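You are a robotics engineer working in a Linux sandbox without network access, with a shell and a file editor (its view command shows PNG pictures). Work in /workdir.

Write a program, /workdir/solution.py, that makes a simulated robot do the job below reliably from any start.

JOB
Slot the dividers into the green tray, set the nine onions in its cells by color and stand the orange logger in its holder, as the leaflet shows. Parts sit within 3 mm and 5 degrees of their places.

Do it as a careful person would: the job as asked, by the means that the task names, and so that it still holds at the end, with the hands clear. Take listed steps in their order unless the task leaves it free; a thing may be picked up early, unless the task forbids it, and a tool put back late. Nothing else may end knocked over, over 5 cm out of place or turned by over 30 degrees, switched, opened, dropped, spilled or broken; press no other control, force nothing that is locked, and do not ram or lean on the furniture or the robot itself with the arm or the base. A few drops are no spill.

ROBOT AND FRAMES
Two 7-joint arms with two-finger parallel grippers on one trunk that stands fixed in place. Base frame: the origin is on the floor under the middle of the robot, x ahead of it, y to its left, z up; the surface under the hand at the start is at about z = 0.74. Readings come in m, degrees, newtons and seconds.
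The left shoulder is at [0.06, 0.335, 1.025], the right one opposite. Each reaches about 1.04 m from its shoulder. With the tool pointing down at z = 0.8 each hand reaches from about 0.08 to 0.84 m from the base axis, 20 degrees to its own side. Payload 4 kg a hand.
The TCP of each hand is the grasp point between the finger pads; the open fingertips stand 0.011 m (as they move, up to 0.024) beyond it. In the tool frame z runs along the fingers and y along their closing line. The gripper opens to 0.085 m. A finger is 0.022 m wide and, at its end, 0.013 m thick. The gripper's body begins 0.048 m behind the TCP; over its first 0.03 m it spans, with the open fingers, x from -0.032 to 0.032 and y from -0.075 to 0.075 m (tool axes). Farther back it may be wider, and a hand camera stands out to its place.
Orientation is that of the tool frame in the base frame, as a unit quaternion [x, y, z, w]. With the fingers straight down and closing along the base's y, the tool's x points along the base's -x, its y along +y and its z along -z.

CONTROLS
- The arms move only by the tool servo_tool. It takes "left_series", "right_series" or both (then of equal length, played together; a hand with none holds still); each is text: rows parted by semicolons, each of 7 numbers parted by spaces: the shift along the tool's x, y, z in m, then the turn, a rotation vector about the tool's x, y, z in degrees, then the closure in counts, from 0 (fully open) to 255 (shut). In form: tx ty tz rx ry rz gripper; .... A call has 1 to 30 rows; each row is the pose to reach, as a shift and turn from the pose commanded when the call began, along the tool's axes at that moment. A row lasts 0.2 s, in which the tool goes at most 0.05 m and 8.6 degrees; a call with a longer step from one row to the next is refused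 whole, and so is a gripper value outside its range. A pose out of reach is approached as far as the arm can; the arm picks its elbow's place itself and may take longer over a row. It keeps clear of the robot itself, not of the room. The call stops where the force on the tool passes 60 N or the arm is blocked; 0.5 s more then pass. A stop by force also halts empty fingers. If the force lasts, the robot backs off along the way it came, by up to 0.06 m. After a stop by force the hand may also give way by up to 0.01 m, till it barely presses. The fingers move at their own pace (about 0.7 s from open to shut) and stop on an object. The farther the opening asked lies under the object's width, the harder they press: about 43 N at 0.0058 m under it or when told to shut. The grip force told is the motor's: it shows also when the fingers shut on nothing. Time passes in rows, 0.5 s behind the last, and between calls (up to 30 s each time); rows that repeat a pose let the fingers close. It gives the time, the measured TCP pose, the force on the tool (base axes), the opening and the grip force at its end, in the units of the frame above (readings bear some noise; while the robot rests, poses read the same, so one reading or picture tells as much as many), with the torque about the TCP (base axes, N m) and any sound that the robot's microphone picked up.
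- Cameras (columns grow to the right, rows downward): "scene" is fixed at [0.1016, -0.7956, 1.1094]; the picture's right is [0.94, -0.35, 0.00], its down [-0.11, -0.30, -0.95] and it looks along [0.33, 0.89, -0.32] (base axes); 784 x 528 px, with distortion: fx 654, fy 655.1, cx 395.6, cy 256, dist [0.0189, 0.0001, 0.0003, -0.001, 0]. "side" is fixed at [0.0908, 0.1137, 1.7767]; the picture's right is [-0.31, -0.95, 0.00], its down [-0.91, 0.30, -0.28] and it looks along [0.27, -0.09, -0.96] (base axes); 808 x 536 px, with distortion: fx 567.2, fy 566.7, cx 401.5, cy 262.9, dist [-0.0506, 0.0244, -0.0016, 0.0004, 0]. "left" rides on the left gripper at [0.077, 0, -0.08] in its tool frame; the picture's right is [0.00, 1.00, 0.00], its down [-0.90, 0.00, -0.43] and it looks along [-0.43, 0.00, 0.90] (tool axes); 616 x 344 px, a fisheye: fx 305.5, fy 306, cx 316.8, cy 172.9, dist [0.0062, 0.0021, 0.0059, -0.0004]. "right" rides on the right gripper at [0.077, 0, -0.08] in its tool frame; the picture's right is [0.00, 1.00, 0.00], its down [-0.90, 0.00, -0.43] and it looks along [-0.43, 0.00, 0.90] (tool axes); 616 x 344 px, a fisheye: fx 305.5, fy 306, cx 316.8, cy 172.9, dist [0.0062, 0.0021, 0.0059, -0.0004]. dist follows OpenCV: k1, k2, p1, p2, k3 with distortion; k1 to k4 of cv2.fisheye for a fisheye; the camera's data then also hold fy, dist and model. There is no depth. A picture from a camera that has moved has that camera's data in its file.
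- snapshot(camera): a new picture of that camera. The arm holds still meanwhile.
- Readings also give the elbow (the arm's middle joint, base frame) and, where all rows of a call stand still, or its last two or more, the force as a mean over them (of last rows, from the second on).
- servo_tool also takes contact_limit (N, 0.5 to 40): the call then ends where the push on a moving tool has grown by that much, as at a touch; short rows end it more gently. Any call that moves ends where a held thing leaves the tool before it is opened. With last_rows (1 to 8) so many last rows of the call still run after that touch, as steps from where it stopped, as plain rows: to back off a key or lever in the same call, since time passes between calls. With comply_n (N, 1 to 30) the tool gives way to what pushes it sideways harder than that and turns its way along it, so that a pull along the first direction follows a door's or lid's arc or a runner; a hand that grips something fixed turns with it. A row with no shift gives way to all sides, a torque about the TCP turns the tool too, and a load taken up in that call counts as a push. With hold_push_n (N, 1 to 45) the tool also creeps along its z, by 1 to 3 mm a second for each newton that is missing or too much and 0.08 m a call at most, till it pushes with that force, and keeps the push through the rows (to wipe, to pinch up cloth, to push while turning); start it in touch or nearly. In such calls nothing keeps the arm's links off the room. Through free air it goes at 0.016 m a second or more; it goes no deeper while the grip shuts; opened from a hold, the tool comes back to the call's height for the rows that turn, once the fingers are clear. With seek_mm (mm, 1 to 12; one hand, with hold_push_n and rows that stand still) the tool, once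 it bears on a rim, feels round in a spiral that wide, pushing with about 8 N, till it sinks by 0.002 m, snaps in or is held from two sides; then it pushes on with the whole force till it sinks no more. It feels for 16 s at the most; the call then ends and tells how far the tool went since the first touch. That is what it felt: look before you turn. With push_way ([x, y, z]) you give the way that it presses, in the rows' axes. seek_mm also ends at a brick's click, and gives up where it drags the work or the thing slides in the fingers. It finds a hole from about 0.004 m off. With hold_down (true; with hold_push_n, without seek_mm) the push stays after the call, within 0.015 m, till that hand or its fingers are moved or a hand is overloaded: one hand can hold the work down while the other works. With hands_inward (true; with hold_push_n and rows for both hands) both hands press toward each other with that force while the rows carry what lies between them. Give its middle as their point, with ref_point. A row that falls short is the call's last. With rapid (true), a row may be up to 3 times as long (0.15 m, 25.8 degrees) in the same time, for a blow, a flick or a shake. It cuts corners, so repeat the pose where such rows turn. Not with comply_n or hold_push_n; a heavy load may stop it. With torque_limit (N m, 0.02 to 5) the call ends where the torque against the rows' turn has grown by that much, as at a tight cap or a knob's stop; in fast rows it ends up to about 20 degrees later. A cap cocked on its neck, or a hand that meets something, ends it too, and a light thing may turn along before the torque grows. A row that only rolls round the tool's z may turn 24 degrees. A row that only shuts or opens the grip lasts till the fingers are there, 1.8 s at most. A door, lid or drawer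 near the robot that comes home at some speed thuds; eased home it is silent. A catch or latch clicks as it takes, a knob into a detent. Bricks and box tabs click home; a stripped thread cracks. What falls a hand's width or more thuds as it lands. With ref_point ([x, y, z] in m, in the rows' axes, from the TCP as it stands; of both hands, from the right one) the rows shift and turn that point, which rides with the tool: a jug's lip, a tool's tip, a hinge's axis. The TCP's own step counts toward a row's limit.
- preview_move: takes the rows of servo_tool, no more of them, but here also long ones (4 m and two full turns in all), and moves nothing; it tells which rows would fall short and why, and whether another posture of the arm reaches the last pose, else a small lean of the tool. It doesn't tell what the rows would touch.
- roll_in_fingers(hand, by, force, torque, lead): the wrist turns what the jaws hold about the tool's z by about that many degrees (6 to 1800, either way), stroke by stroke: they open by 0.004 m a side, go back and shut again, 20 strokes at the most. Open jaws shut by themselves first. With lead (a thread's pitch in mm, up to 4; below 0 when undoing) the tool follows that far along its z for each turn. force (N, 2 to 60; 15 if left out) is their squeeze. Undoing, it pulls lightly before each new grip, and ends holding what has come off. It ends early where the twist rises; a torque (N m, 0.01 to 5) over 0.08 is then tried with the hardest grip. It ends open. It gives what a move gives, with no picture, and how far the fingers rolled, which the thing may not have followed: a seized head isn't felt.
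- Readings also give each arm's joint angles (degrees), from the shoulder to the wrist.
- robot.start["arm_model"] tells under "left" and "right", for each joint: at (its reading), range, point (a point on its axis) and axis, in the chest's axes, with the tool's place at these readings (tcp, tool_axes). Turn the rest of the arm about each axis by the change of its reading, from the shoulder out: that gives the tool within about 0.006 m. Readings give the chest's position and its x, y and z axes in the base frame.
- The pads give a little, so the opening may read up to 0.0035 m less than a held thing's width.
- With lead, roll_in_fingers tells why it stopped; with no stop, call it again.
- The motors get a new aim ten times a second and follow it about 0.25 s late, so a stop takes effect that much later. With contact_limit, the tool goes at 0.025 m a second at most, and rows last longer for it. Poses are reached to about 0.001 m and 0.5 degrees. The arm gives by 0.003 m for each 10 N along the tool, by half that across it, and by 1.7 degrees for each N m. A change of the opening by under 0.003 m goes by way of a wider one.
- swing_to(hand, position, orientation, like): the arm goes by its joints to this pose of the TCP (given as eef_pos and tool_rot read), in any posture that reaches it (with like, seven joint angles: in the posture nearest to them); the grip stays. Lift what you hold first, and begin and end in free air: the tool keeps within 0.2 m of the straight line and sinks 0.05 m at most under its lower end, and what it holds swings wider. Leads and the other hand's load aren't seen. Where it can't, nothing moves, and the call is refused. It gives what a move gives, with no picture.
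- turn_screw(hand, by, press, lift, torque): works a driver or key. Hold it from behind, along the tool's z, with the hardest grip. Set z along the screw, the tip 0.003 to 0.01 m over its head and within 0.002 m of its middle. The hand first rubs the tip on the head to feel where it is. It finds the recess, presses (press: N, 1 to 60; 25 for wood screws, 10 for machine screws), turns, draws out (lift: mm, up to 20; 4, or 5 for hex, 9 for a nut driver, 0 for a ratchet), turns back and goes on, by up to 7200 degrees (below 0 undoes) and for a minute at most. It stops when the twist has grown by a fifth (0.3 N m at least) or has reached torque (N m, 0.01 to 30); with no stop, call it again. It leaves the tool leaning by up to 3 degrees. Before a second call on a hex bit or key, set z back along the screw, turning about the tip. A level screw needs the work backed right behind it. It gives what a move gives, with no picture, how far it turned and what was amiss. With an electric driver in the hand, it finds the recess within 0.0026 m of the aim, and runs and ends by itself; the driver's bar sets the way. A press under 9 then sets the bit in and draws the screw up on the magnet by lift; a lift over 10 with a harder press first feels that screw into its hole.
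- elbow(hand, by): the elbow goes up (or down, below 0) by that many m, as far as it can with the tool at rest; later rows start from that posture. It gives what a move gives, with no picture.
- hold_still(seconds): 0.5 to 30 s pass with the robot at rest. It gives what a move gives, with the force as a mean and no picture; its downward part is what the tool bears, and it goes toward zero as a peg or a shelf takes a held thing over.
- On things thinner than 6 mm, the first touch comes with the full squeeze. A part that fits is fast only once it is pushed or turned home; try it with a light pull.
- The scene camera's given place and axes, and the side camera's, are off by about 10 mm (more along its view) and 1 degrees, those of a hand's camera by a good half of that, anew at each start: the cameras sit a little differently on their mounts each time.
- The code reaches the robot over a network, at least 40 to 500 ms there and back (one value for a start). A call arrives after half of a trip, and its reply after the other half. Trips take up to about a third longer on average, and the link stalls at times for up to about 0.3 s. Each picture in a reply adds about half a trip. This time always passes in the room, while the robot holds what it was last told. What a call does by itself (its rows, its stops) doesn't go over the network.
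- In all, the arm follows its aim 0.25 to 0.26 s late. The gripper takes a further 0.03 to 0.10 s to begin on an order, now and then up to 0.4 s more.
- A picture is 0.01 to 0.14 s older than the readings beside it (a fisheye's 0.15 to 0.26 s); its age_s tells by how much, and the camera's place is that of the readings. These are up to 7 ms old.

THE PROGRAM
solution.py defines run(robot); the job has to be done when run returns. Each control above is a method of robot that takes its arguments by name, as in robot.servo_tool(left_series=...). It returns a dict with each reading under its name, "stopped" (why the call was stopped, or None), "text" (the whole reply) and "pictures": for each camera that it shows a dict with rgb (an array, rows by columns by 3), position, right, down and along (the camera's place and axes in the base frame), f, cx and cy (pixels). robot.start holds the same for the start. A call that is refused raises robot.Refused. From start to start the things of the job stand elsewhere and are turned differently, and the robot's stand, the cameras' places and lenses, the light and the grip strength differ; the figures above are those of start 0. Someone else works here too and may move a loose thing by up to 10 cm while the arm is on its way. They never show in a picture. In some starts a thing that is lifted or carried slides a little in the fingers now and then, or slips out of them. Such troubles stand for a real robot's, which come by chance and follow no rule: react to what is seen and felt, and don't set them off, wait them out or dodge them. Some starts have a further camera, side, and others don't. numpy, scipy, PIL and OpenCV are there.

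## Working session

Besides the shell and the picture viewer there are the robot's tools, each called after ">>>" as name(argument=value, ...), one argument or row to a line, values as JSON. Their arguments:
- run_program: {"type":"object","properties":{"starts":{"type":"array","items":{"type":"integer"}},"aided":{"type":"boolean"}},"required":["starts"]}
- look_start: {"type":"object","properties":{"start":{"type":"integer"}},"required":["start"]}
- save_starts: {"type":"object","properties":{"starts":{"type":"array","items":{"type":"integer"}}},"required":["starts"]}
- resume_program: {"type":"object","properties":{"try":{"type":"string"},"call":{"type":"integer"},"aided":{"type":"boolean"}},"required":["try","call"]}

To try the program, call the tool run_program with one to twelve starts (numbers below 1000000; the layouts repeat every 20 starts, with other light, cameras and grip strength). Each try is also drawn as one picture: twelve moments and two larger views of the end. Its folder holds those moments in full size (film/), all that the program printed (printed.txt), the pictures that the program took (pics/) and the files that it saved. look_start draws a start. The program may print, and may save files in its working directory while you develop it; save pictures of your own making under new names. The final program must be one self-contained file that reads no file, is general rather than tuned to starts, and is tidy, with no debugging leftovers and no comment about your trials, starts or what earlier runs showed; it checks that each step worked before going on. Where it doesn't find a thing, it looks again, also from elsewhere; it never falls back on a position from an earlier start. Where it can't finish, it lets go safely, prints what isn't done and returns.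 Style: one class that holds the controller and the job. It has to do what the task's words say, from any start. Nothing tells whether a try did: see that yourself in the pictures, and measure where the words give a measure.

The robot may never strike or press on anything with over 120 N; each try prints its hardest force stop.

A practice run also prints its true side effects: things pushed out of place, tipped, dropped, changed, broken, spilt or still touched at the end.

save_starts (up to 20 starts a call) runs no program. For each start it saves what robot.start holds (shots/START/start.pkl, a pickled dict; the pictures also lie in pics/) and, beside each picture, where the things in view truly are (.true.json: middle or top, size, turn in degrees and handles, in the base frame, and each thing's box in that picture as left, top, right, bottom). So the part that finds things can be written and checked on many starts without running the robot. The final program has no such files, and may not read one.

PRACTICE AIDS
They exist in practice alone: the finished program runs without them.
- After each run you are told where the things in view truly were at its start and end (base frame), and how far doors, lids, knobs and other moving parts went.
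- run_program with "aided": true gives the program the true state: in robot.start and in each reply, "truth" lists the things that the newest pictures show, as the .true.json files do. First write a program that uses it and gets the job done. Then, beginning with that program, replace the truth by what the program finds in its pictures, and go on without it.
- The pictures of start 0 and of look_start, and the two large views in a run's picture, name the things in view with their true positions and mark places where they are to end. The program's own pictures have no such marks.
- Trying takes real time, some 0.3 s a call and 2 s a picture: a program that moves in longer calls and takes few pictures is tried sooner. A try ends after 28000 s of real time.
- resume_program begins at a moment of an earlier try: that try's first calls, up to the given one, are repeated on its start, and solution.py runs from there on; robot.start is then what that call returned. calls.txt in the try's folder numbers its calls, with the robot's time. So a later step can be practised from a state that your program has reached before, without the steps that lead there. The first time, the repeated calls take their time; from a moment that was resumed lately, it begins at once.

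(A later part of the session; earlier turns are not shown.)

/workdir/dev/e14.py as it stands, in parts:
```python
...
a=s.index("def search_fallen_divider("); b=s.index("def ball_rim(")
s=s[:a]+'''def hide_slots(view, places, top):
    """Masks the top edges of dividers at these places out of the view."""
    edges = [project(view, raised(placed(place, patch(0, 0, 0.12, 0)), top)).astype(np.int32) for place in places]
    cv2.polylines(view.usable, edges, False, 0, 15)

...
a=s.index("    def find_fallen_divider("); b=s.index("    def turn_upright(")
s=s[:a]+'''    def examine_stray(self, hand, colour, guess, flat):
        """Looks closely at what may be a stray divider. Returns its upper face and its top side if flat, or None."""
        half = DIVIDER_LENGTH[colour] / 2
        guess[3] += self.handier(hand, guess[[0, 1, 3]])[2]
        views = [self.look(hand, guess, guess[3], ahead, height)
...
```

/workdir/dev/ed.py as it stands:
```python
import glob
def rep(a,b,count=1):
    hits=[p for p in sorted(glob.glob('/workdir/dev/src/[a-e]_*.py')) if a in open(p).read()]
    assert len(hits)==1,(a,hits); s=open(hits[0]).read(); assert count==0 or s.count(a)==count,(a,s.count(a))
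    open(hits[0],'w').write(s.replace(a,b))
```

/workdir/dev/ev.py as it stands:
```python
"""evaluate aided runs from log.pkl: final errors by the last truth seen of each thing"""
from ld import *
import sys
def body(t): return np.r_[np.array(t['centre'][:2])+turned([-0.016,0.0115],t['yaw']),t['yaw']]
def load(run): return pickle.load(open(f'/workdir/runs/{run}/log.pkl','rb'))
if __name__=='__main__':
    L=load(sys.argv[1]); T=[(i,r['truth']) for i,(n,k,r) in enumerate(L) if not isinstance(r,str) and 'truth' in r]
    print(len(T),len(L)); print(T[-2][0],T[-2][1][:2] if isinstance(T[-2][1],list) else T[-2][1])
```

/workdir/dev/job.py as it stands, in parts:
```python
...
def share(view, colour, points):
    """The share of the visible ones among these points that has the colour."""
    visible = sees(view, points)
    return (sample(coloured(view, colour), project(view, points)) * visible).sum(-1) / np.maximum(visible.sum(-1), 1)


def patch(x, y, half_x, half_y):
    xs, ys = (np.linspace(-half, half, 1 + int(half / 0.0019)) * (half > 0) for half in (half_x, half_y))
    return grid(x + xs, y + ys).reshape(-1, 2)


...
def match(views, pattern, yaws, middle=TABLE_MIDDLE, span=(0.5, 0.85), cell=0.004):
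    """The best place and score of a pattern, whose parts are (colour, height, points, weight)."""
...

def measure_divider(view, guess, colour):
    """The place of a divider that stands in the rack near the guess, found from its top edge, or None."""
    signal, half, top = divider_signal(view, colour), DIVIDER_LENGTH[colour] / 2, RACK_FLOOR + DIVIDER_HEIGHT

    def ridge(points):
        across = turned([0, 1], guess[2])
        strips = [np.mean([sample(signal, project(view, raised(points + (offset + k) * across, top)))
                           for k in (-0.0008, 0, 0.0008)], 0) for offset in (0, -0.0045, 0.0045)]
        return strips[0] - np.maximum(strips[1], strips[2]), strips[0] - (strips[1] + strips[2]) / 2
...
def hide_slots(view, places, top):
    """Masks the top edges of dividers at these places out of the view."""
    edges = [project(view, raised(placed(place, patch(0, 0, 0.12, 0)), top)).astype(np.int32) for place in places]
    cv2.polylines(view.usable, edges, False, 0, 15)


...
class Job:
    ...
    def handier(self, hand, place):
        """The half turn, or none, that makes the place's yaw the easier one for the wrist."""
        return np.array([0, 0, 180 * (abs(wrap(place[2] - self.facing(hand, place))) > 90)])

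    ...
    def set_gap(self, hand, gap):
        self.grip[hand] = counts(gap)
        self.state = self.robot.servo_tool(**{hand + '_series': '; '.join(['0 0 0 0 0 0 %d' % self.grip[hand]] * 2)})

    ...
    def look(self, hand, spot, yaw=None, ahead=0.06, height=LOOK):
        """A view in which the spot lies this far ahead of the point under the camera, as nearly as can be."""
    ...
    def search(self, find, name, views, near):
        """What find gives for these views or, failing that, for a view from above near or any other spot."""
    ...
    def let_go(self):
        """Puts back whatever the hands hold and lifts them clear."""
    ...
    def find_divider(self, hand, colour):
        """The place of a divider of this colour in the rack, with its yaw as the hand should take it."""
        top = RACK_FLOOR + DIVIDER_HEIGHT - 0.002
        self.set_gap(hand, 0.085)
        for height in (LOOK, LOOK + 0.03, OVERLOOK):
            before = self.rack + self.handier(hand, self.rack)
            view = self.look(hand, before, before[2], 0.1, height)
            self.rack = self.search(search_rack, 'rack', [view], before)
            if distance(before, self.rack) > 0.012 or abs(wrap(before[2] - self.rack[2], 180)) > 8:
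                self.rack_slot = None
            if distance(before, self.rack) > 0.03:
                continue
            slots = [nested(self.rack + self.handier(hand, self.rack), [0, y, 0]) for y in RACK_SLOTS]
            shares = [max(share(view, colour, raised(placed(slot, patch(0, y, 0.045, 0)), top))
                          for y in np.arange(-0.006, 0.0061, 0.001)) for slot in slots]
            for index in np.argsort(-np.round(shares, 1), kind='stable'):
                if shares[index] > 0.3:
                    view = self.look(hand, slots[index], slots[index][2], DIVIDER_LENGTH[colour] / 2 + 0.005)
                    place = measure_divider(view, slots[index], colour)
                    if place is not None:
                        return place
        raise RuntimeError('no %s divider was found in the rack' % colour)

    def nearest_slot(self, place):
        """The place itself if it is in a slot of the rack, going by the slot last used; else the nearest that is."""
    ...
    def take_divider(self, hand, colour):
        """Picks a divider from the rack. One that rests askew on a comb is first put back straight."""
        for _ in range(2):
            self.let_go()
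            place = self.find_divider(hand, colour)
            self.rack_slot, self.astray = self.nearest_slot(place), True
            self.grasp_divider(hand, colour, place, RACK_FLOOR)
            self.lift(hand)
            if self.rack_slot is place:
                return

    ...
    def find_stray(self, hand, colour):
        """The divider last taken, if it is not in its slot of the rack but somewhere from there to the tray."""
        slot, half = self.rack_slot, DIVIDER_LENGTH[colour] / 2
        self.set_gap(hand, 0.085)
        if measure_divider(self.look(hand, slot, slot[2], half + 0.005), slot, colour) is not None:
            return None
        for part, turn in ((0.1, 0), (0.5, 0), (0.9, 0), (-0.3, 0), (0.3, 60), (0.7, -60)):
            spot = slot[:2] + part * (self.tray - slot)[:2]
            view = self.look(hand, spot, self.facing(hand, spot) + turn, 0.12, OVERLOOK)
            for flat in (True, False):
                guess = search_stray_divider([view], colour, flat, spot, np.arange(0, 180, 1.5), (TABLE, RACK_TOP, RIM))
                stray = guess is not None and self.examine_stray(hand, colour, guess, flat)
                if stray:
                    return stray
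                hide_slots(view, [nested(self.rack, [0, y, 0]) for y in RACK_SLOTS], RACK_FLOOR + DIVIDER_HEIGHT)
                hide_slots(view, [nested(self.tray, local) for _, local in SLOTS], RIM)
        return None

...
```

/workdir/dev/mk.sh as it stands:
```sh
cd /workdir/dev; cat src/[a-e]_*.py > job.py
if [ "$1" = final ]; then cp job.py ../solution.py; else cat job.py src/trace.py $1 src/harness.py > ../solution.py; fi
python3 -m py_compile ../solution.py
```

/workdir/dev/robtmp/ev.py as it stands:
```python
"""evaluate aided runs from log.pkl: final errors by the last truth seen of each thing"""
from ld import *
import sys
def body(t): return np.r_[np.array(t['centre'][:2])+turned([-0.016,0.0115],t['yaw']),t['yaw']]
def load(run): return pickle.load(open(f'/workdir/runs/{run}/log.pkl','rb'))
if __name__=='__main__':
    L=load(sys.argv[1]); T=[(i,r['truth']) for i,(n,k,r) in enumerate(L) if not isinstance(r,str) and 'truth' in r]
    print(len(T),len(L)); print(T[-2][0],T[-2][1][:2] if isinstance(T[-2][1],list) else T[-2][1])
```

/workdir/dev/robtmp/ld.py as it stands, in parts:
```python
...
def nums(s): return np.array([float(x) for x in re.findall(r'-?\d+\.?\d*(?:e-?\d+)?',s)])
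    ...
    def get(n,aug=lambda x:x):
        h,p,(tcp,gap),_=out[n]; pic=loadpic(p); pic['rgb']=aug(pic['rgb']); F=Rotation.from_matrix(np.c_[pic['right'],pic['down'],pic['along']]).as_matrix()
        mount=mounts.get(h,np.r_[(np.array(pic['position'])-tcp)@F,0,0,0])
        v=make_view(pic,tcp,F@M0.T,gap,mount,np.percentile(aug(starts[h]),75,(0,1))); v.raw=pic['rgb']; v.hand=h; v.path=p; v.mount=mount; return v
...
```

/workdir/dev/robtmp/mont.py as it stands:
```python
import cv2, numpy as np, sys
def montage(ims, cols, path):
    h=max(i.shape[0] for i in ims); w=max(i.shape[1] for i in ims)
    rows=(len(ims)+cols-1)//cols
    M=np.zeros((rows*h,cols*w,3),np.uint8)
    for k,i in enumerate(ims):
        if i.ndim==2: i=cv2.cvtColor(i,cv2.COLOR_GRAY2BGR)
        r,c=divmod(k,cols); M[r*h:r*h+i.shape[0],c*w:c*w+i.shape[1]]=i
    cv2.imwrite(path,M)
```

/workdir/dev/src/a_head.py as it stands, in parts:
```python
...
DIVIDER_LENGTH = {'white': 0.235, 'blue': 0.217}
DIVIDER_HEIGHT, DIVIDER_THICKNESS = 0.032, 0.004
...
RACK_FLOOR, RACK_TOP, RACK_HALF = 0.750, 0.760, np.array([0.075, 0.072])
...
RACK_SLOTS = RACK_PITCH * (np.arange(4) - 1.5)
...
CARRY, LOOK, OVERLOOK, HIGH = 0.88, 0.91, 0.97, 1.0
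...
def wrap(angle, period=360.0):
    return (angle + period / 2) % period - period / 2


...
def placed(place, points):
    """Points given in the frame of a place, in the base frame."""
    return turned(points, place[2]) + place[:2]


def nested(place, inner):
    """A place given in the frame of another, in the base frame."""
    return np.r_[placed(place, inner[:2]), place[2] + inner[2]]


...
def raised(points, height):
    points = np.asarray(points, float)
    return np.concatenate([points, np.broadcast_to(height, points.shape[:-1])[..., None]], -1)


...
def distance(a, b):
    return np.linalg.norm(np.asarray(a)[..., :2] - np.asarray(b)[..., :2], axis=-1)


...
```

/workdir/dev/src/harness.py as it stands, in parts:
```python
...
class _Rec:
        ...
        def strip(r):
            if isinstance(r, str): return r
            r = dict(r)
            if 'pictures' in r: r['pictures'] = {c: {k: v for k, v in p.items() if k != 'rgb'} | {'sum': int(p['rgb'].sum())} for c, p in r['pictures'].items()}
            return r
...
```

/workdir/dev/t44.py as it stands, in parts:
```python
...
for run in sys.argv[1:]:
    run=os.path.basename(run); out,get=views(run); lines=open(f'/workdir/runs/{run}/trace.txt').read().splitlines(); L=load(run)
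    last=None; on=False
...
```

>>> run_program(
  starts=[714,716,717,718],
  aided=true,
)

```text
start 714: the program ran to its end; ended at 796 s after 315 calls; force stops 0; side effects: none; picture: runs/035_start714/film.png
truly, at the start (base frame, m): trial tray middle [0.41, 0.088, 0.758], turned 79.0 degrees; white divider middle [0.42, 0.369, 0.766], turned -21.0 degrees; blue divider middle [0.446, 0.436, 0.766], turned -21.0 degrees; white divider middle [0.407, 0.336, 0.766], turned -21.0 degrees; blue divider middle [0.433, 0.403, 0.766], turned -21.0 degrees; humidity logger middle [0.627, 0.257, 0.769], turned 131.0 degrees; small white onion middle [0.414, -0.192, 0.761], turned -98.0 degrees; small brown onion middle [0.476, -0.302, 0.762], turned -70.0 degrees; small red onion middle [0.32, -0.117, 0.761], turned 132.0 degrees; small brown onion middle [0.525, -0.123, 0.762], turned 12.0 degrees; small red onion middle [0.358, -0.285, 0.761], turned 60.0 degrees; small white onion middle [0.501, -0.203, 0.761], turned 162.0 degrees; small red onion middle [0.337, -0.399, 0.761], turned -125.0 degrees; small white onion middle [0.438, -0.119, 0.761], turned 137.0 degrees; small brown onion middle [0.341, -0.204, 0.762], turned -80.0 degrees; leaflet middle [0.67, -0.02, 0.873], turned -90.0 degrees
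truly, at the end (base frame, m): trial tray middle [0.41, 0.085, 0.758], turned 79.0 degrees; white divider middle [0.36, 0.078, 0.761], turned -101.0 degrees; blue divider middle [0.44, 0.376, 0.762], turned -21.0 degrees; white divider middle [0.433, 0.065, 0.761], turned -100.0 degrees; blue divider middle [0.404, 0.111, 0.761], turned -11.0 degrees; humidity logger middle [0.627, 0.257, 0.769], turned 131.0 degrees; small white onion middle [0.414, -0.192, 0.761], turned -98.0 degrees; small brown onion middle [0.476, -0.302, 0.762], turned -70.0 degrees; small red onion middle [0.32, -0.117, 0.761], turned 132.0 degrees; small brown onion middle [0.525, -0.123, 0.762], turned 12.0 degrees; small red onion middle [0.358, -0.285, 0.761], turned 60.0 degrees; small white onion middle [0.501, -0.203, 0.761], turned 162.0 degrees; small red onion middle [0.337, -0.399, 0.761], turned -125.0 degrees; small white onion middle [0.438, -0.119, 0.761], turned 137.0 degrees; small brown onion middle [0.341, -0.204, 0.762], turned -80.0 degrees; driver module middle [0.364, 0.621, 0.764], turned -90.0 degrees
truly, parts that move: brown mailer left inner wall turns from 90 (shut) to 0 (open) degrees: 0 at the start, 0 to 0 on the way, 0 at the end
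drop white 0.22 [(8, -129, 0.742, -5, 90)]
drop white 0.22 [(25, -108, 0.756, -15, 0)]
drop blue 0.21 [(15, -10, 0.776, -1, 0)]
while spoiling: no blue divider was found in the rack
failed: no blue divider was found in the rack
failed: no blue divider was found in the rack
failed: no blue divider was found in the rack
calls 316 secs 940 fails ["'no blue divider was found in the rack')"]

start 716: the program ran to its end; ended at 1136 s after 535 calls; force stops 0; side effects: none; picture: runs/035_start716/film.png
truly, at the start (base frame, m): trial tray middle [0.504, 0.124, 0.758], turned -1.0 degrees; white divider middle [0.452, 0.355, 0.766], turned -13.0 degrees; blue divider middle [0.468, 0.425, 0.766], turned -13.0 degrees; white divider middle [0.444, 0.32, 0.766], turned -13.0 degrees; blue divider middle [0.46, 0.39, 0.766], turned -13.0 degrees; humidity logger middle [0.598, 0.311, 0.769], turned -174.0 degrees; small white onion middle [0.461, -0.154, 0.761], turned -177.0 degrees; small brown onion middle [0.528, -0.319, 0.762], turned -88.0 degrees; small red onion middle [0.36, -0.053, 0.761], turned 141.0 degrees; small brown onion middle [0.565, -0.118, 0.762], turned 4.0 degrees; small red onion middle [0.336, -0.285, 0.761], turned 92.0 degrees; small white onion middle [0.539, -0.197, 0.761], turned -124.0 degrees; small red onion middle [0.449, -0.31, 0.761], turned 51.0 degrees; small white onion middle [0.529, -0.051, 0.761], turned 1.0 degrees; small brown onion middle [0.36, -0.202, 0.762], turned 50.0 degrees; wooden comb stand middle [0.456, 0.373, 0.75], turned -103.0 degrees
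truly, at the end (base frame, m): trial tray middle [0.507, 0.122, 0.758], turned -1.0 degrees; white divider middle [0.49, 0.097, 0.761], turned -1.0 degrees; blue divider middle [0.531, 0.133, 0.761], turned -91.0 degrees; white divider middle [0.491, 0.17, 0.761], turned -1.0 degrees; blue divider middle [0.451, 0.134, 0.761], turned -91.0 degrees; humidity logger middle [0.598, 0.311, 0.769], turned -174.0 degrees; small white onion middle [0.461, -0.154, 0.761], turned -177.0 degrees; small brown onion middle [0.528, -0.319, 0.762], turned -88.0 degrees; small red onion middle [0.36, -0.053, 0.761], turned 141.0 degrees; small brown onion middle [0.565, -0.118, 0.762], turned 4.0 degrees; small red onion middle [0.336, -0.285, 0.761], turned 92.0 degrees; small white onion middle [0.539, -0.197, 0.761], turned -124.0 degrees; small red onion middle [0.449, -0.31, 0.761], turned 51.0 degrees; small white onion middle [0.529, -0.051, 0.761], turned 1.0 degrees; small brown onion middle [0.36, -0.202, 0.762], turned 50.0 degrees; driver module middle [0.364, 0.621, 0.764], turned -90.0 degrees
truly, parts that move: brown mailer left inner wall turns from 90 (shut) to 0 (open) degrees: 0 at the start, 0 to 0 on the way, 0 at the end
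drop white 0.24 [(18, -87, 0.756, 6, 0)]
drop white 0.02 [(3, -23, 0.776, 0, 0)]
drop blue 0.13 [(22, 35, 0.762, -1, 90), (1, 16, 0.766, -1, 9)]
drop blue 0.18 [(13, -30, 0.776, -18, 0)]
failed: a blue divider is not home in its slot
failed: a blue divider is not home in its slot
calls 536 secs 1298 fails ["'a blue divider is not home in its slot')", "'the fingers met something above the white divid"]

start 717: the program ran to its end; ended at 347 s after 179 calls; force stops 0; side effects: none; picture: runs/035_start717/film.png
truly, at the start (base frame, m): trial tray middle [0.45, 0.075, 0.758], turned -91.0 degrees; white divider middle [0.484, 0.305, 0.766], turned 6.0 degrees; blue divider middle [0.476, 0.376, 0.766], turned 6.0 degrees; white divider middle [0.488, 0.269, 0.766], turned 6.0 degrees; blue divider middle [0.48, 0.34, 0.766], turned 6.0 degrees; humidity logger middle [0.627, 0.196, 0.769], turned -143.0 degrees; small white onion middle [0.474, -0.236, 0.761], turned -122.0 degrees; small brown onion middle [0.564, -0.295, 0.762], turned -104.0 degrees; small red onion middle [0.383, -0.118, 0.761], turned 157.0 degrees; small brown onion middle [0.589, -0.116, 0.762], turned -13.0 degrees; small red onion middle [0.367, -0.298, 0.761], turned -99.0 degrees; small white onion middle [0.642, -0.21, 0.761], turned 172.0 degrees; small red onion middle [0.447, -0.374, 0.761], turned -83.0 degrees; small white onion middle [0.509, -0.112, 0.761], turned 157.0 degrees; small brown onion middle [0.381, -0.208, 0.762], turned -55.0 degrees; wooden comb stand middle [0.482, 0.323, 0.75], turned -84.0 degrees
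truly, at the end (base frame, m): trial tray middle [0.45, 0.073, 0.758], turned -92.0 degrees; white divider middle [0.498, 0.087, 0.761], turned -92.0 degrees; blue divider middle [0.476, 0.376, 0.766], turned 6.0 degrees; white divider middle [0.485, 0.287, 0.762], turned 5.0 degrees; blue divider middle [0.48, 0.34, 0.766], turned 6.0 degrees; humidity logger middle [0.627, 0.196, 0.769], turned -143.0 degrees; small white onion middle [0.474, -0.236, 0.761], turned -122.0 degrees; small brown onion middle [0.564, -0.295, 0.762], turned -104.0 degrees; small red onion middle [0.383, -0.118, 0.761], turned 157.0 degrees; small brown onion middle [0.589, -0.116, 0.762], turned -13.0 degrees; small red onion middle [0.367, -0.298, 0.761], turned -99.0 degrees; small white onion middle [0.642, -0.21, 0.761], turned 172.0 degrees; small red onion middle [0.447, -0.374, 0.761], turned -83.0 degrees; small white onion middle [0.509, -0.112, 0.761], turned 157.0 degrees; small brown onion middle [0.381, -0.208, 0.762], turned -55.0 degrees; driver module middle [0.414, 0.621, 0.764], turned -90.0 degrees
truly, parts that move: brown mailer left inner wall turns from 90 (shut) to 0 (open) degrees: 0 at the start, 0 to 0 on the way, 0 at the end
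drop white -0.02 [(2, -49, 0.776, -1, 0)]
while spoiling: no white divider was found in the rack
failed: no white divider was found in the rack
failed: no white divider was found in the rack
failed: no white divider was found in the rack
calls 180 secs 432 fails ["'no white divider was found in the rack')"]

start 718: the program ran to its end; ended at 1099 s after 490 calls; force stops 0; side effects: none; picture: runs/035_start718/film.png
truly, at the start (base frame, m): trial tray middle [0.418, 0.05, 0.758], turned 172.0 degrees; white divider middle [0.377, 0.281, 0.766], turned 19.0 degrees; blue divider middle [0.354, 0.349, 0.766], turned 19.0 degrees; white divider middle [0.388, 0.247, 0.766], turned 19.0 degrees; blue divider middle [0.365, 0.315, 0.766], turned 19.0 degrees; humidity logger middle [0.543, 0.287, 0.769], turned -103.0 degrees; small white onion middle [0.37, -0.278, 0.761], turned -120.0 degrees; small brown onion middle [0.594, -0.314, 0.762], turned -76.0 degrees; small red onion middle [0.287, -0.193, 0.761], turned 139.0 degrees; small brown onion middle [0.544, -0.167, 0.762], turned -12.0 degrees; small red onion middle [0.259, -0.397, 0.761], turned 161.0 degrees; small white onion middle [0.517, -0.268, 0.761], turned 143.0 degrees; small red onion middle [0.39, -0.358, 0.761], turned 163.0 degrees; small white onion middle [0.41, -0.156, 0.761], turned 157.0 degrees; small brown onion middle [0.279, -0.278, 0.762], turned -122.0 degrees; leaflet middle [0.708, 0.17, 0.873], turned -85.0 degrees
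truly, at the end (base frame, m): trial tray middle [0.343, 0.013, 0.758], turned 174.0 degrees; white divider middle [0.353, -0.036, 0.761], turned -6.0 degrees; blue divider middle [0.318, 0.005, 0.761], turned -96.0 degrees; white divider middle [0.361, 0.038, 0.761], turned -6.0 degrees; blue divider middle [0.397, -0.003, 0.761], turned -96.0 degrees; humidity logger middle [0.543, 0.287, 0.769], turned -103.0 degrees; small white onion middle [0.37, -0.278, 0.761], turned -120.0 degrees; small brown onion middle [0.594, -0.314, 0.762], turned -76.0 degrees; small red onion middle [0.287, -0.193, 0.761], turned 139.0 degrees; small brown onion middle [0.544, -0.167, 0.762], turned -12.0 degrees; small red onion middle [0.259, -0.397, 0.761], turned 161.0 degrees; small white onion middle [0.517, -0.268, 0.761], turned 143.0 degrees; small red onion middle [0.39, -0.358, 0.761], turned 163.0 degrees; small white onion middle [0.41, -0.156, 0.761], turned 157.0 degrees; small brown onion middle [0.279, -0.278, 0.762], turned -122.0 degrees; air nozzle middle [0.369, 0.571, 0.763], turned 180.0 degrees
truly, parts that move: brown mailer left inner wall turns from 90 (shut) to 0 (open) degrees: 0 at the start, 0 to 0 on the way, 0 at the end
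drop white 0.01 [(10, -90, 0.742, -1, 90)]
failed: the white divider would not go into its slot
drop white 0.01 [(-6, -42, 0.762, 1, 90)]
drop blue 0.03 [(-7, 44, 0.776, -2, 0)]
drop blue 0.07 [(-12, -5, 0.776, -5, 0)]
calls 491 secs 1222 fails ["'the white divider would not go into its slot')"]
```

```bash
cd /workdir/dev; cat > tl.py <<'E'
# timeline of true divider states with the main steps
from ev import *
import sys
run=sys.argv[1]; a,b=int(sys.argv[2]),int(sys.argv[3]); L=load(run); seen=set(); n=0
for l in open(f'/workdir/runs/{run}/trace.txt').read().splitlines():
    s=l.strip(); m=re.match(r'#(\d+)',s)
    if m:
        n=int(m[1])
        for t in L[n][2].get('truth',[]) if isinstance(L[n][2],dict) else []:
            if 'divider' in t['name'] and t['centre'][2]<0.8:
                k=(t['name'][:1],*[round(x/0.003) for x in t['centre']],t['tilt']//3)
                if k not in seen and a<=n<=b: print('   ',n,'TRUE',t['name'][:5],t['centre'],t['yaw'],t['tilt'])
                seen.add(k)
    elif a<=n<=b and re.match(r'###|!|> (fill_slot|take_div|retrieve|put_back|turn_up|push_al|press|grasp_div)|= (measure|divider_miss|fit_stray)|< (slot_in|press|nearest)',s): print(n,re.sub(r' +',' ',s).replace('view, ','')[:130])
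E
python3 tl.py 035_start717 36 130
```

```text
39 = measure_divider([ 0.4856 0.2683 186. ], white) -> [ 0.4875 0.2693 186.2292]
39 < nearest_slot [ 0.4875 0.2693 186.2292]
39 > grasp_divider(left, white, [ 0.4875 0.2693 186.2292], 0.75)
    45 TRUE white [0.488, 0.27, 0.796] 6.0 0
    49 TRUE white [0.487, 0.273, 0.776] 5.0 0
53 > fill_slot(white, [0.0, 0.037, 0.0])
58 = divider_miss([ 0.498 0.0891 268.5926], white) -> inf
58 > retrieve_divider(left, white)
61 = measure_divider([ 0.4875 0.2693 186.2292], white) -> [ 0.4809 0.2727 185.3125]
61 > take_divider(left, white)
66 = measure_divider([ 0.4819 0.3041 186. ], white) -> [ 0.4836 0.3051 186.4584]
66 < nearest_slot [ 0.4836 0.3051 186.4584]
66 > grasp_divider(left, white, [ 0.4836 0.3051 186.4584], 0.75)
    71 TRUE white [0.486, 0.28, 0.775] 5.0 26
    72 TRUE white [0.485, 0.306, 0.796] 7.0 0
    72 TRUE white [0.485, 0.287, 0.762] 5.0 90
    78 TRUE white [0.498, 0.087, 0.779] -92.0 0
    79 TRUE white [0.498, 0.087, 0.761] -92.0 0
79 < slot_in True
87 = divider_miss([ 0.4979 0.0875 268.3281], white) -> 0.0008
87 ### drop
87 > take_divider(left, white)
92 = measure_divider([ 0.4779 0.3041 186. ], white) -> None
94 = measure_divider([ 0.4816 0.2683 186. ], white) -> None
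98 = measure_divider([ 0.4779 0.3041 186. ], white) -> None
100 = measure_divider([ 0.4816 0.2683 186. ], white) -> None
104 = measure_divider([ 0.4779 0.3041 186. ], white) -> None
106 = measure_divider([ 0.4816 0.2683 186. ], white) -> None
106 ! find_divider RuntimeError('no white divider was found in the rack')
106 ! take_divider RuntimeError('no white divider was found in the rack')
106 > fill_slot(white, [0.0, -0.037, 0.0])
111 = divider_miss([ 0.424 0.0895 268.473 ], white) -> inf
111 > take_divider(left, white)
116 = measure_divider([ 0.4779 0.3041 186. ], white) -> None
118 = measure_divider([ 0.4816 0.2683 186. ], white) -> None
122 = measure_divider([ 0.4856 0.2683 186. ], white) -> None
124 = measure_divider([ 0.4819 0.3041 186. ], white) -> None
128 = measure_divider([ 0.4779 0.3041 186. ], white) -> None
130 = measure_divider([ 0.4816 0.2683 186. ], white) -> None
130 ! find_divider RuntimeError('no white divider was found in the rack')
130 ! take_divider RuntimeError('no white divider was found in the rack')
130 ! fill_slot RuntimeError('no white divider was found in the rack')
130 > fill_slot(white, [0.0, -0.037, 0.0])
```

```bash
cd /workdir/dev; python3 tl.py 035_start714 190 270
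```

```text
190 = divider_miss([ 0.4321 0.0652 79.5742], white) -> 0.0008
190 ### drop
190 > take_divider(left, blue)
195 = measure_divider([ 0.4474 0.4364 159. ], blue) -> [ 0.4454 0.4359 159. ]
195 < nearest_slot [ 0.4454 0.4359 159. ]
195 > grasp_divider(left, blue, [ 0.4454 0.4359 159. ], 0.75)
    201 TRUE blue  [0.445, 0.437, 0.796] -21.0 0
    205 TRUE blue  [0.438, 0.371, 0.776] -22.0 0
209 > fill_slot(blue, [0.04, 0.0, 90.0])
214 = divider_miss([ 0.4031 0.111 169.6872], blue) -> inf
214 > retrieve_divider(left, blue)
217 = measure_divider([ 0.4454 0.4359 159. ], blue) -> None
233 > take_divider(left, blue)
238 = measure_divider([ 0.4345 0.4068 159. ], blue) -> [ 0.433 0.4031 159.2292]
238 < nearest_slot [ 0.433 0.4031 159.2292]
238 > grasp_divider(left, blue, [ 0.433 0.4031 159.2292], 0.75)
    243 TRUE blue  [0.44, 0.376, 0.776] -22.0 20
    243 TRUE blue  [0.433, 0.404, 0.766] -21.0 0
    244 TRUE blue  [0.44, 0.376, 0.762] -21.0 90
    244 TRUE blue  [0.434, 0.403, 0.796] -21.0 0
    250 TRUE blue  [0.404, 0.112, 0.779] -10.0 0
    251 TRUE blue  [0.404, 0.111, 0.761] -11.0 0
251 < slot_in True
259 = divider_miss([ 0.4038 0.111 169.6086], blue) -> 0.0004
259 ### drop
259 > take_divider(left, blue)
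268 = measure_divider([ 0.4215 0.3732 159. ], blue) -> None
268 ! find_divider RuntimeError('no blue divider was found in the rack')
268 ! take_divider RuntimeError('no blue divider was found in the rack')
268 > fill_slot(blue, [-0.04, 0.0, 90.0])
```

```bash
cd /workdir/dev; python3 tl.py 035_start716 215 540 | grep -v "measure_divider\|nearest_slot\|TRUE white" | cut -c1-110 | head -90
```

```text
    220 TRUE blue  [0.468, 0.427, 0.796] -13.0 1
    224 TRUE blue  [0.485, 0.404, 0.762] -13.0 90
    224 TRUE blue  [0.46, 0.389, 0.766] -13.0 9
228 > fill_slot(blue, [0.04, 0.0, 90.0])
233 = divider_miss([ 0.5311 0.1335 89.322 ], blue) -> inf
233 > retrieve_divider(left, blue)
242 = fit_stray_divider([view], [ 0.4831 0.4052 0.7599 167.5 0. ], blue, 0.032) -> [ 0.4838 0.3993 0.766 167.2
242 > push_along(left, blue, [ 0.4838 0.3993 0.766 167.2345 -1.3918], -0.01)
    247 TRUE blue  [0.498, 0.401, 0.762] -13.0 90
257 = fit_stray_divider([view], [ 0.4971 0.4012 0.7599 167.5 0. ], blue, 0.032) -> [ 0.4967 0.3961 0.765 167.0
    262 TRUE blue  [0.497, 0.398, 0.762] -14.0 90
    262 TRUE blue  [0.46, 0.387, 0.766] -14.0 4
    263 TRUE blue  [0.497, 0.396, 0.791] -13.0 90
264 > turn_upright(left, blue, -1)
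275 > grasp_divider(left, blue, [ 0.42 0.22 -90. ], 0.904)
    289 TRUE blue  [0.53, 0.137, 0.799] -91.0 4
    290 TRUE blue  [0.531, 0.133, 0.775] -91.0 1
    291 TRUE blue  [0.531, 0.134, 0.761] -91.0 0
291 < slot_in True
299 = divider_miss([ 0.5312 0.1331 89.2976], blue) -> 0.0008
299 ### drop
299 > take_divider(left, blue)
304 > grasp_divider(left, blue, [ 0.4605 0.3888 166.6252], 0.75)
    309 TRUE blue  [0.46, 0.388, 0.766] -14.0 0
    310 TRUE blue  [0.46, 0.389, 0.795] -13.0 0
311 > put_back(left)
    314 TRUE blue  [0.461, 0.392, 0.776] -13.0 0
    317 TRUE blue  [0.46, 0.388, 0.772] -13.0 10
    318 TRUE blue  [0.461, 0.394, 0.772] -8.0 5
    319 TRUE blue  [0.46, 0.393, 0.772] -10.0 5
327 > grasp_divider(left, blue, [ 0.4603 0.3928 170.5416], 0.75)
    337 TRUE blue  [0.46, 0.346, 0.776] -27.0 0
341 > fill_slot(blue, [-0.04, 0.0, 90.0])
346 = divider_miss([ 0.451 0.1339 89.1888], blue) -> inf
346 > retrieve_divider(left, blue)
369 > take_divider(left, blue)
374 > grasp_divider(left, blue, [ 0.46 0.3469 153.6875], 0.75)
    379 TRUE blue  [0.46, 0.347, 0.776] -26.0 0
    386 TRUE blue  [0.452, 0.133, 0.79] -91.0 1
    387 TRUE blue  [0.531, 0.133, 0.761] -91.0 0
    387 TRUE blue  [0.452, 0.134, 0.779] -90.0 7
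387 < slot_in True
395 = divider_miss([ 0.4512 0.134 89.1641], blue) -> 0.0248
395 > press_divider(left, [ 0.4512 0.134 89.1641])
402 < press_divider 0.0274
402 > grasp_divider(left, blue, [ 0.4512 0.134 89.1641], 0.745)
    407 TRUE blue  [0.451, 0.134, 0.779] -91.0 6
407 > put_back(left)
    411 TRUE blue  [0.46, 0.347, 0.784] -26.0 6
    415 TRUE blue  [0.461, 0.349, 0.776] -26.0 0
418 ! fill_slot RuntimeError('a blue divider is not home in its slot')
419 > fill_slot(blue, [-0.04, 0.0, 90.0])
424 = divider_miss([ 0.451 0.1338 89.2162], blue) -> inf
424 > retrieve_divider(left, blue)
427 > take_divider(left, blue)
432 > grasp_divider(left, blue, [ 0.4607 0.3487 154.3748], 0.75)
    444 TRUE blue  [0.451, 0.134, 0.79] -90.0 1
445 < slot_in True
453 = divider_miss([ 0.451 0.1339 89.2239], blue) -> 0.0256
453 > press_divider(left, [ 0.451 0.1339 89.2239])
460 < press_divider 0.0275
460 > grasp_divider(left, blue, [ 0.451 0.1339 89.2239], 0.745)
465 > put_back(left)
    469 TRUE blue  [0.461, 0.348, 0.785] -26.0 6
    473 TRUE blue  [0.462, 0.35, 0.776] -25.0 0
476 ! fill_slot RuntimeError('a blue divider is not home in its slot')
477 > fill_slot(blue, [-0.04, 0.0, 90.0])
482 = divider_miss([ 0.4506 0.1337 89.1847], blue) -> inf
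482 > retrieve_divider(left, blue)
485 > take_divider(left, blue)
490 > grasp_divider(left, blue, [ 0.4615 0.3507 155.3125], 0.75)
497 > put_back(left)
513 > grasp_divider(left, blue, [ 0.4629 0.3499 154.8542], 0.75)
    526 TRUE blue  [0.451, 0.134, 0.767] -91.0 1
526 < slot_in True
    527 TRUE blue  [0.451, 0.134, 0.761] -91.0 0
534 = divider_miss([ 0.4514 0.1338 89.3638], blue) -> 0.0008
```

```bash
cd /workdir/dev; cat > e20.py <<'E'
from ed import *
rep('''        top = RACK_FLOOR + DIVIDER_HEIGHT - 0.002
        self.set_gap(hand, 0.085)
        for height in (LOOK, LOOK + 0.03, OVERLOOK):
            before = self.rack + self.handier(hand, self.rack)
            view = self.look(hand, before, before[2], 0.1, height)
            self.rack = self.search(search_rack, 'rack', [view], before)
            if distance(before, self.rack) > 0.012 or abs(wrap(before[2] - self.rack[2], 180)) > 8:
                self.rack_slot = None
            if distance(before, self.rack) > 0.03:
                continue
            slots = [nested(self.rack + self.handier(hand, self.rack), [0, y, 0]) for y in RACK_SLOTS]
            shares = [max(share(view, colour, raised(placed(slot, patch(0, y, 0.045, 0)), top))
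                          for y in np.arange(-0.006, 0.0061, 0.001)) for slot in slots]
            for index in np.argsort(-np.round(shares, 1), kind='stable'):
                if shares[index] > 0.3:
                    view = self.look(hand, slots[index], slots[index][2], DIVIDER_LENGTH[colour] / 2 + 0.005)
                    place = measure_divider(view, slots[index], colour)
                    if place is not None:
                        return place
''','''        self.set_gap(hand, 0.085)
        for height in (LOOK, LOOK + 0.03, OVERLOOK):
            before = self.rack + self.handier(hand, self.rack)
            view = self.look(hand, before, before[2], 0.1, height)
            rack = self.search(search_rack, 'rack', [view], before)
            if distance(before, rack) > 0.02:
                self.rack, self.rack_slot = rack, None
                continue
            if self.rack_slot is None:
                self.rack = rack
            for slot in stocked_slots(view, self.rack + self.handier(hand, self.rack), colour, 0.3):
                view = self.look(hand, slot, slot[2], DIVIDER_LENGTH[colour] / 2 + 0.005)
                place = measure_divider(view, slot, colour)
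                if place is not None:
                    return place
''')
rep('''def measure_divider(''','''def stocked_slots(view, rack, colour, least):
    """The rack's slots above which the colour has more than this share, the clearest first."""
    slots, top = [nested(rack, [0, y, 0]) for y in RACK_SLOTS], RACK_FLOOR + DIVIDER_HEIGHT - 0.002
    shares = [max(share(view, colour, raised(placed(slot, patch(0, y, 0.045, 0)), top))
                  for y in np.arange(-0.006, 0.0061, 0.001)) for slot in slots]
    return [slots[index] for index in np.argsort(-np.round(shares, 1), kind='stable') if shares[index] > least]


def measure_divider(''')
rep('''hide_slots(view, [nested(self.rack, [0, y, 0]) for y in RACK_SLOTS], RACK_FLOOR + DIVIDER_HEIGHT)''','''hide_slots(view, stocked_slots(view, self.rack, colour, 0.7), RACK_FLOOR + DIVIDER_HEIGHT)''')
rep('''        for _ in range(2):
            self.let_go()
            place = self.find_divider(hand, colour)
            self.rack_slot, self.astray = self.nearest_slot(place), True
''','''        self.astray = True
        for _ in range(2):
            self.let_go()
            place = self.find_divider(hand, colour)
            self.rack_slot = self.nearest_slot(place)
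''')
E
echo; grep -h "search_rack" /workdir/runs/0[123]*/trace.txt | wc -l; cat > t70.py <<'E'
from ld import *
for d in sorted(glob.glob('/workdir/runs/0[123]*')):
    if not os.path.exists(d+'/trace.txt') or int(os.path.basename(d)[:3])<19: continue
    R=[nums(m) for m in re.findall(r'= search_rack\(.*?\) -> \[(.*?)\]',open(d+'/trace.txt').read())]
    ch=[(round(1e3*distance(a,b)),round(wrap(b[2]-a[2],180))) for a,b in zip(R,R[1:])]
    big=[c for c in ch if c[0]>7 or abs(c[1])>4]
    if big: print(os.path.basename(d),len(R),big[:8])
E
python3 t70.py
```

```text
757
019_start105 5 [(11, 0), (9, 0)]
019_start137 5 [(8, 0)]
020_start150 5 [(8, -3), (9, 3)]
020_start155 5 [(9, 0)]
021_start201 5 [(8, 0)]
021_start214 5 [(9, 0)]
027_start701 41 [(8, 0), (9, 0), (9, 0), (9, 0), (9, 0), (9, 0), (9, 0), (9, 0)]
027_start702 44 [(8, 0), (9, 0), (9, 0), (9, 0), (9, 0), (0, 6)]
028_start701 14 [(8, 0), (13, 0), (9, 0), (8, -3)]
028_start705 25 [(9, 0), (9, 0), (37, 0)]
028_start706 16 [(4, -6), (6, 6)]
029_start702 10 [(8, 0)]
031_start712 19 [(8, 0), (9, 0), (36, 0)]
032_start712 15 [(9, 0), (9, 0), (13, 0), (9, 0)]
032_start714 15 [(9, 0)]
033_start711 7 [(38, 6)]
033_start712 6 [(8, 0)]
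033_start714 2 [(9, 0)]
035_start714 18 [(9, 0), (9, 0), (237, 12), (229, -12), (8, 0), (237, 9), (229, -9), (8, 0)]
035_start716 13 [(12, -18)]
035_start718 9 [(9, 0), (27, 9)]
```

```bash
cd /workdir/dev; python3 - <<'E'
s=open('e20.py').read()
a=s.index("''','''        self.set_gap(hand, 0.085)\n        for height"); b=s.index("rep('''def measure_divider(")
s=s[:a]+"""''','''        self.set_gap(hand, 0.085)
        rack = self.rack
        for height in (LOOK, LOOK + 0.03, OVERLOOK):
            before = rack + self.handier(hand, rack)
            view = self.look(hand, before, before[2], 0.1, height)
            rack = self.search(search_rack, 'rack', [view], before)
            if distance(before, rack) > 0.03:
                continue
            for slot in stocked_slots(view, rack + self.handier(hand, rack), colour, 0.3):
                view = self.look(hand, slot, slot[2], DIVIDER_LENGTH[colour] / 2 + 0.005)
                place = measure_divider(view, slot, colour)
                if place is not None:
                    if distance(self.rack, rack) > 0.015:
                        self.rack_slot = None
                    self.rack = rack
                    return place
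''')
"""+s[b:]
open('e20.py','w').write(s)
E
python3 e20.py; sh mk.sh x7.py; awk 'length>120' job.py; python3 unused.py
```

```text
unused method __init__
unused global run
```

>>> run_program(
  starts=[714,717,719,720],
  aided=true,
)

```text
start 714: the program ran to its end; ended at 1128 s after 435 calls; force stops 0; side effects: none; picture: runs/036_start714/film.png
truly, at the start (base frame, m): trial tray middle [0.41, 0.088, 0.758], turned 79.0 degrees; white divider middle [0.42, 0.369, 0.766], turned -21.0 degrees; blue divider middle [0.446, 0.436, 0.766], turned -21.0 degrees; white divider middle [0.407, 0.336, 0.766], turned -21.0 degrees; blue divider middle [0.433, 0.403, 0.766], turned -21.0 degrees; humidity logger middle [0.627, 0.257, 0.769], turned 131.0 degrees; small white onion middle [0.414, -0.192, 0.761], turned -98.0 degrees; small brown onion middle [0.476, -0.302, 0.762], turned -70.0 degrees; small red onion middle [0.32, -0.117, 0.761], turned 132.0 degrees; small brown onion middle [0.525, -0.123, 0.762], turned 12.0 degrees; small red onion middle [0.358, -0.285, 0.761], turned 60.0 degrees; small white onion middle [0.501, -0.203, 0.761], turned 162.0 degrees; small red onion middle [0.337, -0.399, 0.761], turned -125.0 degrees; small white onion middle [0.438, -0.119, 0.761], turned 137.0 degrees; small brown onion middle [0.341, -0.204, 0.762], turned -80.0 degrees; leaflet middle [0.67, -0.02, 0.873], turned -90.0 degrees
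truly, at the end (base frame, m): trial tray middle [0.411, 0.083, 0.758], turned 80.0 degrees; white divider middle [0.433, 0.063, 0.761], turned -100.0 degrees; blue divider middle [0.389, 0.03, 0.761], turned -11.0 degrees; white divider middle [0.361, 0.076, 0.761], turned -100.0 degrees; blue divider middle [0.404, 0.108, 0.761], turned -10.0 degrees; humidity logger middle [0.627, 0.257, 0.769], turned 131.0 degrees; small white onion middle [0.414, -0.192, 0.761], turned -98.0 degrees; small brown onion middle [0.476, -0.302, 0.762], turned -70.0 degrees; small red onion middle [0.32, -0.117, 0.761], turned 132.0 degrees; small brown onion middle [0.525, -0.123, 0.762], turned 12.0 degrees; small red onion middle [0.358, -0.285, 0.761], turned 60.0 degrees; small white onion middle [0.501, -0.203, 0.761], turned 162.0 degrees; small red onion middle [0.337, -0.399, 0.761], turned -125.0 degrees; small white onion middle [0.438, -0.119, 0.761], turned 137.0 degrees; small brown onion middle [0.341, -0.204, 0.762], turned -80.0 degrees; driver module middle [0.364, 0.621, 0.764], turned -90.0 degrees
truly, parts that move: brown mailer left inner wall turns from 90 (shut) to 0 (open) degrees: 0 at the start, 0 to 0 on the way, 0 at the end
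drop white 0.22 [(18, -112, 0.756, -16, 0)]
failed: the white divider slipped out of the fingers
drop white 0.22 [(28, -62, 0.762, -16, 90)]
failed: the right hand did not get hold of the divider
drop blue 0.21 [(3, -13, 0.776, -3, 0)]
while spoiling: no blue divider was found in the rack
calls 436 secs 1277 fails ["'no blue divider was found in the rack')", "'the right hand did not get hold of the divider'", "'the white divider slipped out of the fingers')"]

start 717: the program ran to its end; ended at 787 s after 357 calls; force stops 0; side effects: none; picture: runs/036_start717/film.png
truly, at the start (base frame, m): trial tray middle [0.45, 0.075, 0.758], turned -91.0 degrees; white divider middle [0.484, 0.305, 0.766], turned 6.0 degrees; blue divider middle [0.476, 0.376, 0.766], turned 6.0 degrees; white divider middle [0.488, 0.269, 0.766], turned 6.0 degrees; blue divider middle [0.48, 0.34, 0.766], turned 6.0 degrees; humidity logger middle [0.627, 0.196, 0.769], turned -143.0 degrees; small white onion middle [0.474, -0.236, 0.761], turned -122.0 degrees; small brown onion middle [0.564, -0.295, 0.762], turned -104.0 degrees; small red onion middle [0.383, -0.118, 0.761], turned 157.0 degrees; small brown onion middle [0.589, -0.116, 0.762], turned -13.0 degrees; small red onion middle [0.367, -0.298, 0.761], turned -99.0 degrees; small white onion middle [0.642, -0.21, 0.761], turned 172.0 degrees; small red onion middle [0.447, -0.374, 0.761], turned -83.0 degrees; small white onion middle [0.509, -0.112, 0.761], turned 157.0 degrees; small brown onion middle [0.381, -0.208, 0.762], turned -55.0 degrees; wooden comb stand middle [0.482, 0.323, 0.75], turned -84.0 degrees
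truly, at the end (base frame, m): trial tray middle [0.455, 0.071, 0.758], turned -92.0 degrees; white divider middle [0.43, 0.087, 0.761], turned -92.0 degrees; blue divider middle [0.466, 0.046, 0.761], turned -2.0 degrees; white divider middle [0.504, 0.085, 0.761], turned -92.0 degrees; blue divider middle [0.468, 0.126, 0.761], turned -2.0 degrees; humidity logger middle [0.627, 0.196, 0.769], turned -143.0 degrees; small white onion middle [0.474, -0.236, 0.761], turned -122.0 degrees; small brown onion middle [0.564, -0.295, 0.762], turned -104.0 degrees; small red onion middle [0.383, -0.118, 0.761], turned 157.0 degrees; small brown onion middle [0.589, -0.116, 0.762], turned -13.0 degrees; small red onion middle [0.367, -0.298, 0.761], turned -99.0 degrees; small white onion middle [0.642, -0.21, 0.761], turned 172.0 degrees; small red onion middle [0.447, -0.374, 0.761], turned -83.0 degrees; small white onion middle [0.509, -0.112, 0.761], turned 157.0 degrees; small brown onion middle [0.381, -0.208, 0.762], turned -55.0 degrees; driver module middle [0.414, 0.621, 0.764], turned -90.0 degrees
truly, parts that move: brown mailer left inner wall turns from 90 (shut) to 0 (open) degrees: 0 at the start, 0 to 0 on the way, 0 at the end
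drop white -0.02 [(6, -49, 0.776, -1, 0)]
drop white 0.02 [(4, -20, 0.776, -5, 0)]
drop blue 0.12 [(-4, -3, 0.762, -1, 90)]
drop blue 0.20 [(-7, -24, 0.776, -2, 0)]
calls 358 secs 864 fails []

start 719: the program ran to its end; ended at 943 s after 418 calls; force stops 0; side effects: none; picture: runs/036_start719/film.png
truly, at the start (base frame, m): trial tray middle [0.521, 0.001, 0.758], turned -94.0 degrees; white divider middle [0.472, 0.227, 0.766], turned -6.0 degrees; blue divider middle [0.479, 0.299, 0.766], turned -6.0 degrees; white divider middle [0.468, 0.191, 0.766], turned -6.0 degrees; blue divider middle [0.476, 0.263, 0.766], turned -6.0 degrees; humidity logger middle [0.639, 0.264, 0.769], turned 74.0 degrees; small white onion middle [0.499, -0.368, 0.761], turned 19.0 degrees; small brown onion middle [0.615, -0.416, 0.762], turned -109.0 degrees; small red onion middle [0.38, -0.21, 0.761], turned 22.0 degrees; small brown onion middle [0.581, -0.212, 0.762], turned 22.0 degrees; small red onion middle [0.393, -0.47, 0.761], turned 41.0 degrees; small white onion middle [0.649, -0.304, 0.761], turned 162.0 degrees; small red onion middle [0.548, -0.503, 0.761], turned 120.0 degrees; small white onion middle [0.459, -0.216, 0.761], turned 133.0 degrees; small brown onion middle [0.39, -0.322, 0.762], turned 47.0 degrees; leaflet middle [0.805, -0.022, 0.873], turned -101.0 degrees
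truly, at the end (base frame, m): trial tray middle [0.524, -0.002, 0.758], turned -94.0 degrees; white divider middle [0.499, 0.016, 0.761], turned -94.0 degrees; blue divider middle [0.533, -0.026, 0.761], turned -4.0 degrees; white divider middle [0.573, 0.011, 0.761], turned -94.0 degrees; blue divider middle [0.539, 0.053, 0.761], turned -4.0 degrees; humidity logger middle [0.64, 0.263, 0.769], turned 75.0 degrees; small white onion middle [0.499, -0.368, 0.761], turned 19.0 degrees; small brown onion middle [0.615, -0.416, 0.762], turned -109.0 degrees; small red onion middle [0.38, -0.21, 0.761], turned 22.0 degrees; small brown onion middle [0.581, -0.212, 0.762], turned 22.0 degrees; small red onion middle [0.393, -0.47, 0.761], turned 41.0 degrees; small white onion middle [0.649, -0.304, 0.761], turned 162.0 degrees; small red onion middle [0.548, -0.503, 0.761], turned 120.0 degrees; small white onion middle [0.459, -0.216, 0.761], turned 133.0 degrees; small brown onion middle [0.39, -0.322, 0.762], turned 47.0 degrees; driver module middle [0.414, 0.567, 0.764], turned -90.0 degrees
truly, parts that move: brown mailer left inner wall turns from 90 (shut) to 0 (open) degrees: 0 at the start, 0 to 0 on the way, 0 at the end
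drop white 0.06 [(8, -30, 0.776, -4, 0)]
while spoiling: no white divider was found in the rack
failed: the white divider would not go into its slot
drop blue 0.28 [(25, -37, 0.776, 5, 0)]
drop blue 0.01 [(24, 12, 0.762, 36, 90)]
calls 419 secs 1070 fails ["'no white divider was found in the rack')", "'the fingers met something above the blue divide", "'the white divider would not go into its slot')"]

start 720: the program ran to its end; ended at 850 s after 383 calls; force stops 0; side effects: none; picture: runs/036_start720/film.png
truly, at the start (base frame, m): trial tray middle [0.398, 0.107, 0.758], turned 88.0 degrees; white divider middle [0.374, 0.356, 0.766], turned -16.0 degrees; blue divider middle [0.393, 0.426, 0.766], turned -16.0 degrees; white divider middle [0.364, 0.322, 0.766], turned -16.0 degrees; blue divider middle [0.383, 0.391, 0.766], turned -16.0 degrees; humidity logger middle [0.528, 0.33, 0.769], turned 43.0 degrees; small white onion middle [0.386, -0.232, 0.761], turned -94.0 degrees; small brown onion middle [0.49, -0.328, 0.762], turned -83.0 degrees; small red onion middle [0.292, -0.09, 0.761], turned -109.0 degrees; small brown onion middle [0.496, -0.097, 0.762], turned -11.0 degrees; small red onion middle [0.267, -0.35, 0.761], turned -101.0 degrees; small white onion middle [0.502, -0.182, 0.761], turned 119.0 degrees; small red onion middle [0.392, -0.312, 0.761], turned -81.0 degrees; small white onion middle [0.386, -0.109, 0.761], turned 173.0 degrees; small brown onion middle [0.278, -0.202, 0.762], turned 48.0 degrees; wooden comb stand middle [0.379, 0.374, 0.75], turned -106.0 degrees
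truly, at the end (base frame, m): trial tray middle [0.401, 0.102, 0.758], turned 88.0 degrees; white divider middle [0.353, 0.087, 0.761], turned -92.0 degrees; blue divider middle [0.39, 0.126, 0.761], turned -2.0 degrees; white divider middle [0.426, 0.085, 0.761], turned -92.0 degrees; blue divider middle [0.388, 0.046, 0.761], turned -2.0 degrees; humidity logger middle [0.529, 0.324, 0.769], turned 43.0 degrees; small white onion middle [0.386, -0.232, 0.761], turned -94.0 degrees; small brown onion middle [0.49, -0.328, 0.762], turned -83.0 degrees; small red onion middle [0.292, -0.09, 0.761], turned -109.0 degrees; small brown onion middle [0.496, -0.097, 0.762], turned -11.0 degrees; small red onion middle [0.267, -0.35, 0.761], turned -101.0 degrees; small white onion middle [0.502, -0.182, 0.761], turned 119.0 degrees; small red onion middle [0.392, -0.312, 0.761], turned -81.0 degrees; small white onion middle [0.386, -0.109, 0.761], turned 173.0 degrees; small brown onion middle [0.278, -0.202, 0.762], turned 48.0 degrees; air nozzle middle [0.369, 0.621, 0.763], turned 180.0 degrees
truly, parts that move: brown mailer left inner wall turns from 90 (shut) to 0 (open) degrees: 0 at the start, 0 to 0 on the way, 0 at the end
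drop white 0.10 [(-10, -16, 0.762, -4, 90), (-1, -56, 0.766, -1, 8)]
drop white 0.03 [(2, -59, 0.776, 0, 0)]
drop blue -0.01 [(0, 37, 0.762, -2, 90), (2, 16, 0.766, -1, 9)]
drop blue -0.02 [(-3, 25, 0.776, -1, 0)]
calls 384 secs 950 fails []
```

```bash
cd /workdir/dev; sh mk.sh final; cp job.py job_v5.py; rm -rf src_v5; cp -r src src_v5; cmp job.py ../solution.py; wc ../solution.py; cat chk.py
```

```text
 1583  9996 84440 ../solution.py
"""end errors from typed true end positions (mm): tray x y yaw | dividers w b w b | logger | onions w b r b r w r w b"""
from job import *
import sys
names=['white','blue','white','blue','logger']+[c+' onion' for c in 'white brown red brown red white red white brown'.split()]
for line in open(sys.argv[1]):
    v=np.array(line.split(),float); n=int(v[0]); t=v[1:4]*[1e-3,1e-3,1]; P=v[4:].reshape(-1,2)/1e3; assert len(P)==14,n
    tray=np.r_[t[:2]+turned([-0.016,0.0115],t[2]),t[2]]
    G=[(c,np.array(s[:2])) for c,s in SLOTS]+[(c,np.array(s)) for c,s in SEATS]
    idx=[min((k for k,g in enumerate(G) if g[0]==nm),key=lambda k:distance(placed(tray,G[k][1]),p)) for nm,p in zip(names,P)]
    assert len(set(idx))==14,n
    L=np.array([G[k][1] for k in idx])
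    # the tray's frame from its given middle and turn, the four dividers and the logger
    fit=least_squares(lambda q:np.r_[(placed(q,L[:5])-P[:5]).ravel(),placed(q,[0.016,-0.0115])-t[:2],(q[2]-t[2])*0.001],tray,x_scale=[1e-3,1e-3,1]).x
    e=1e3*distance(placed(fit,L),P); print(n,'div',e[:4].round(1),'logger',e[4].round(1),'onions',e[5:].round(1),'max',e.max().round(1))
```

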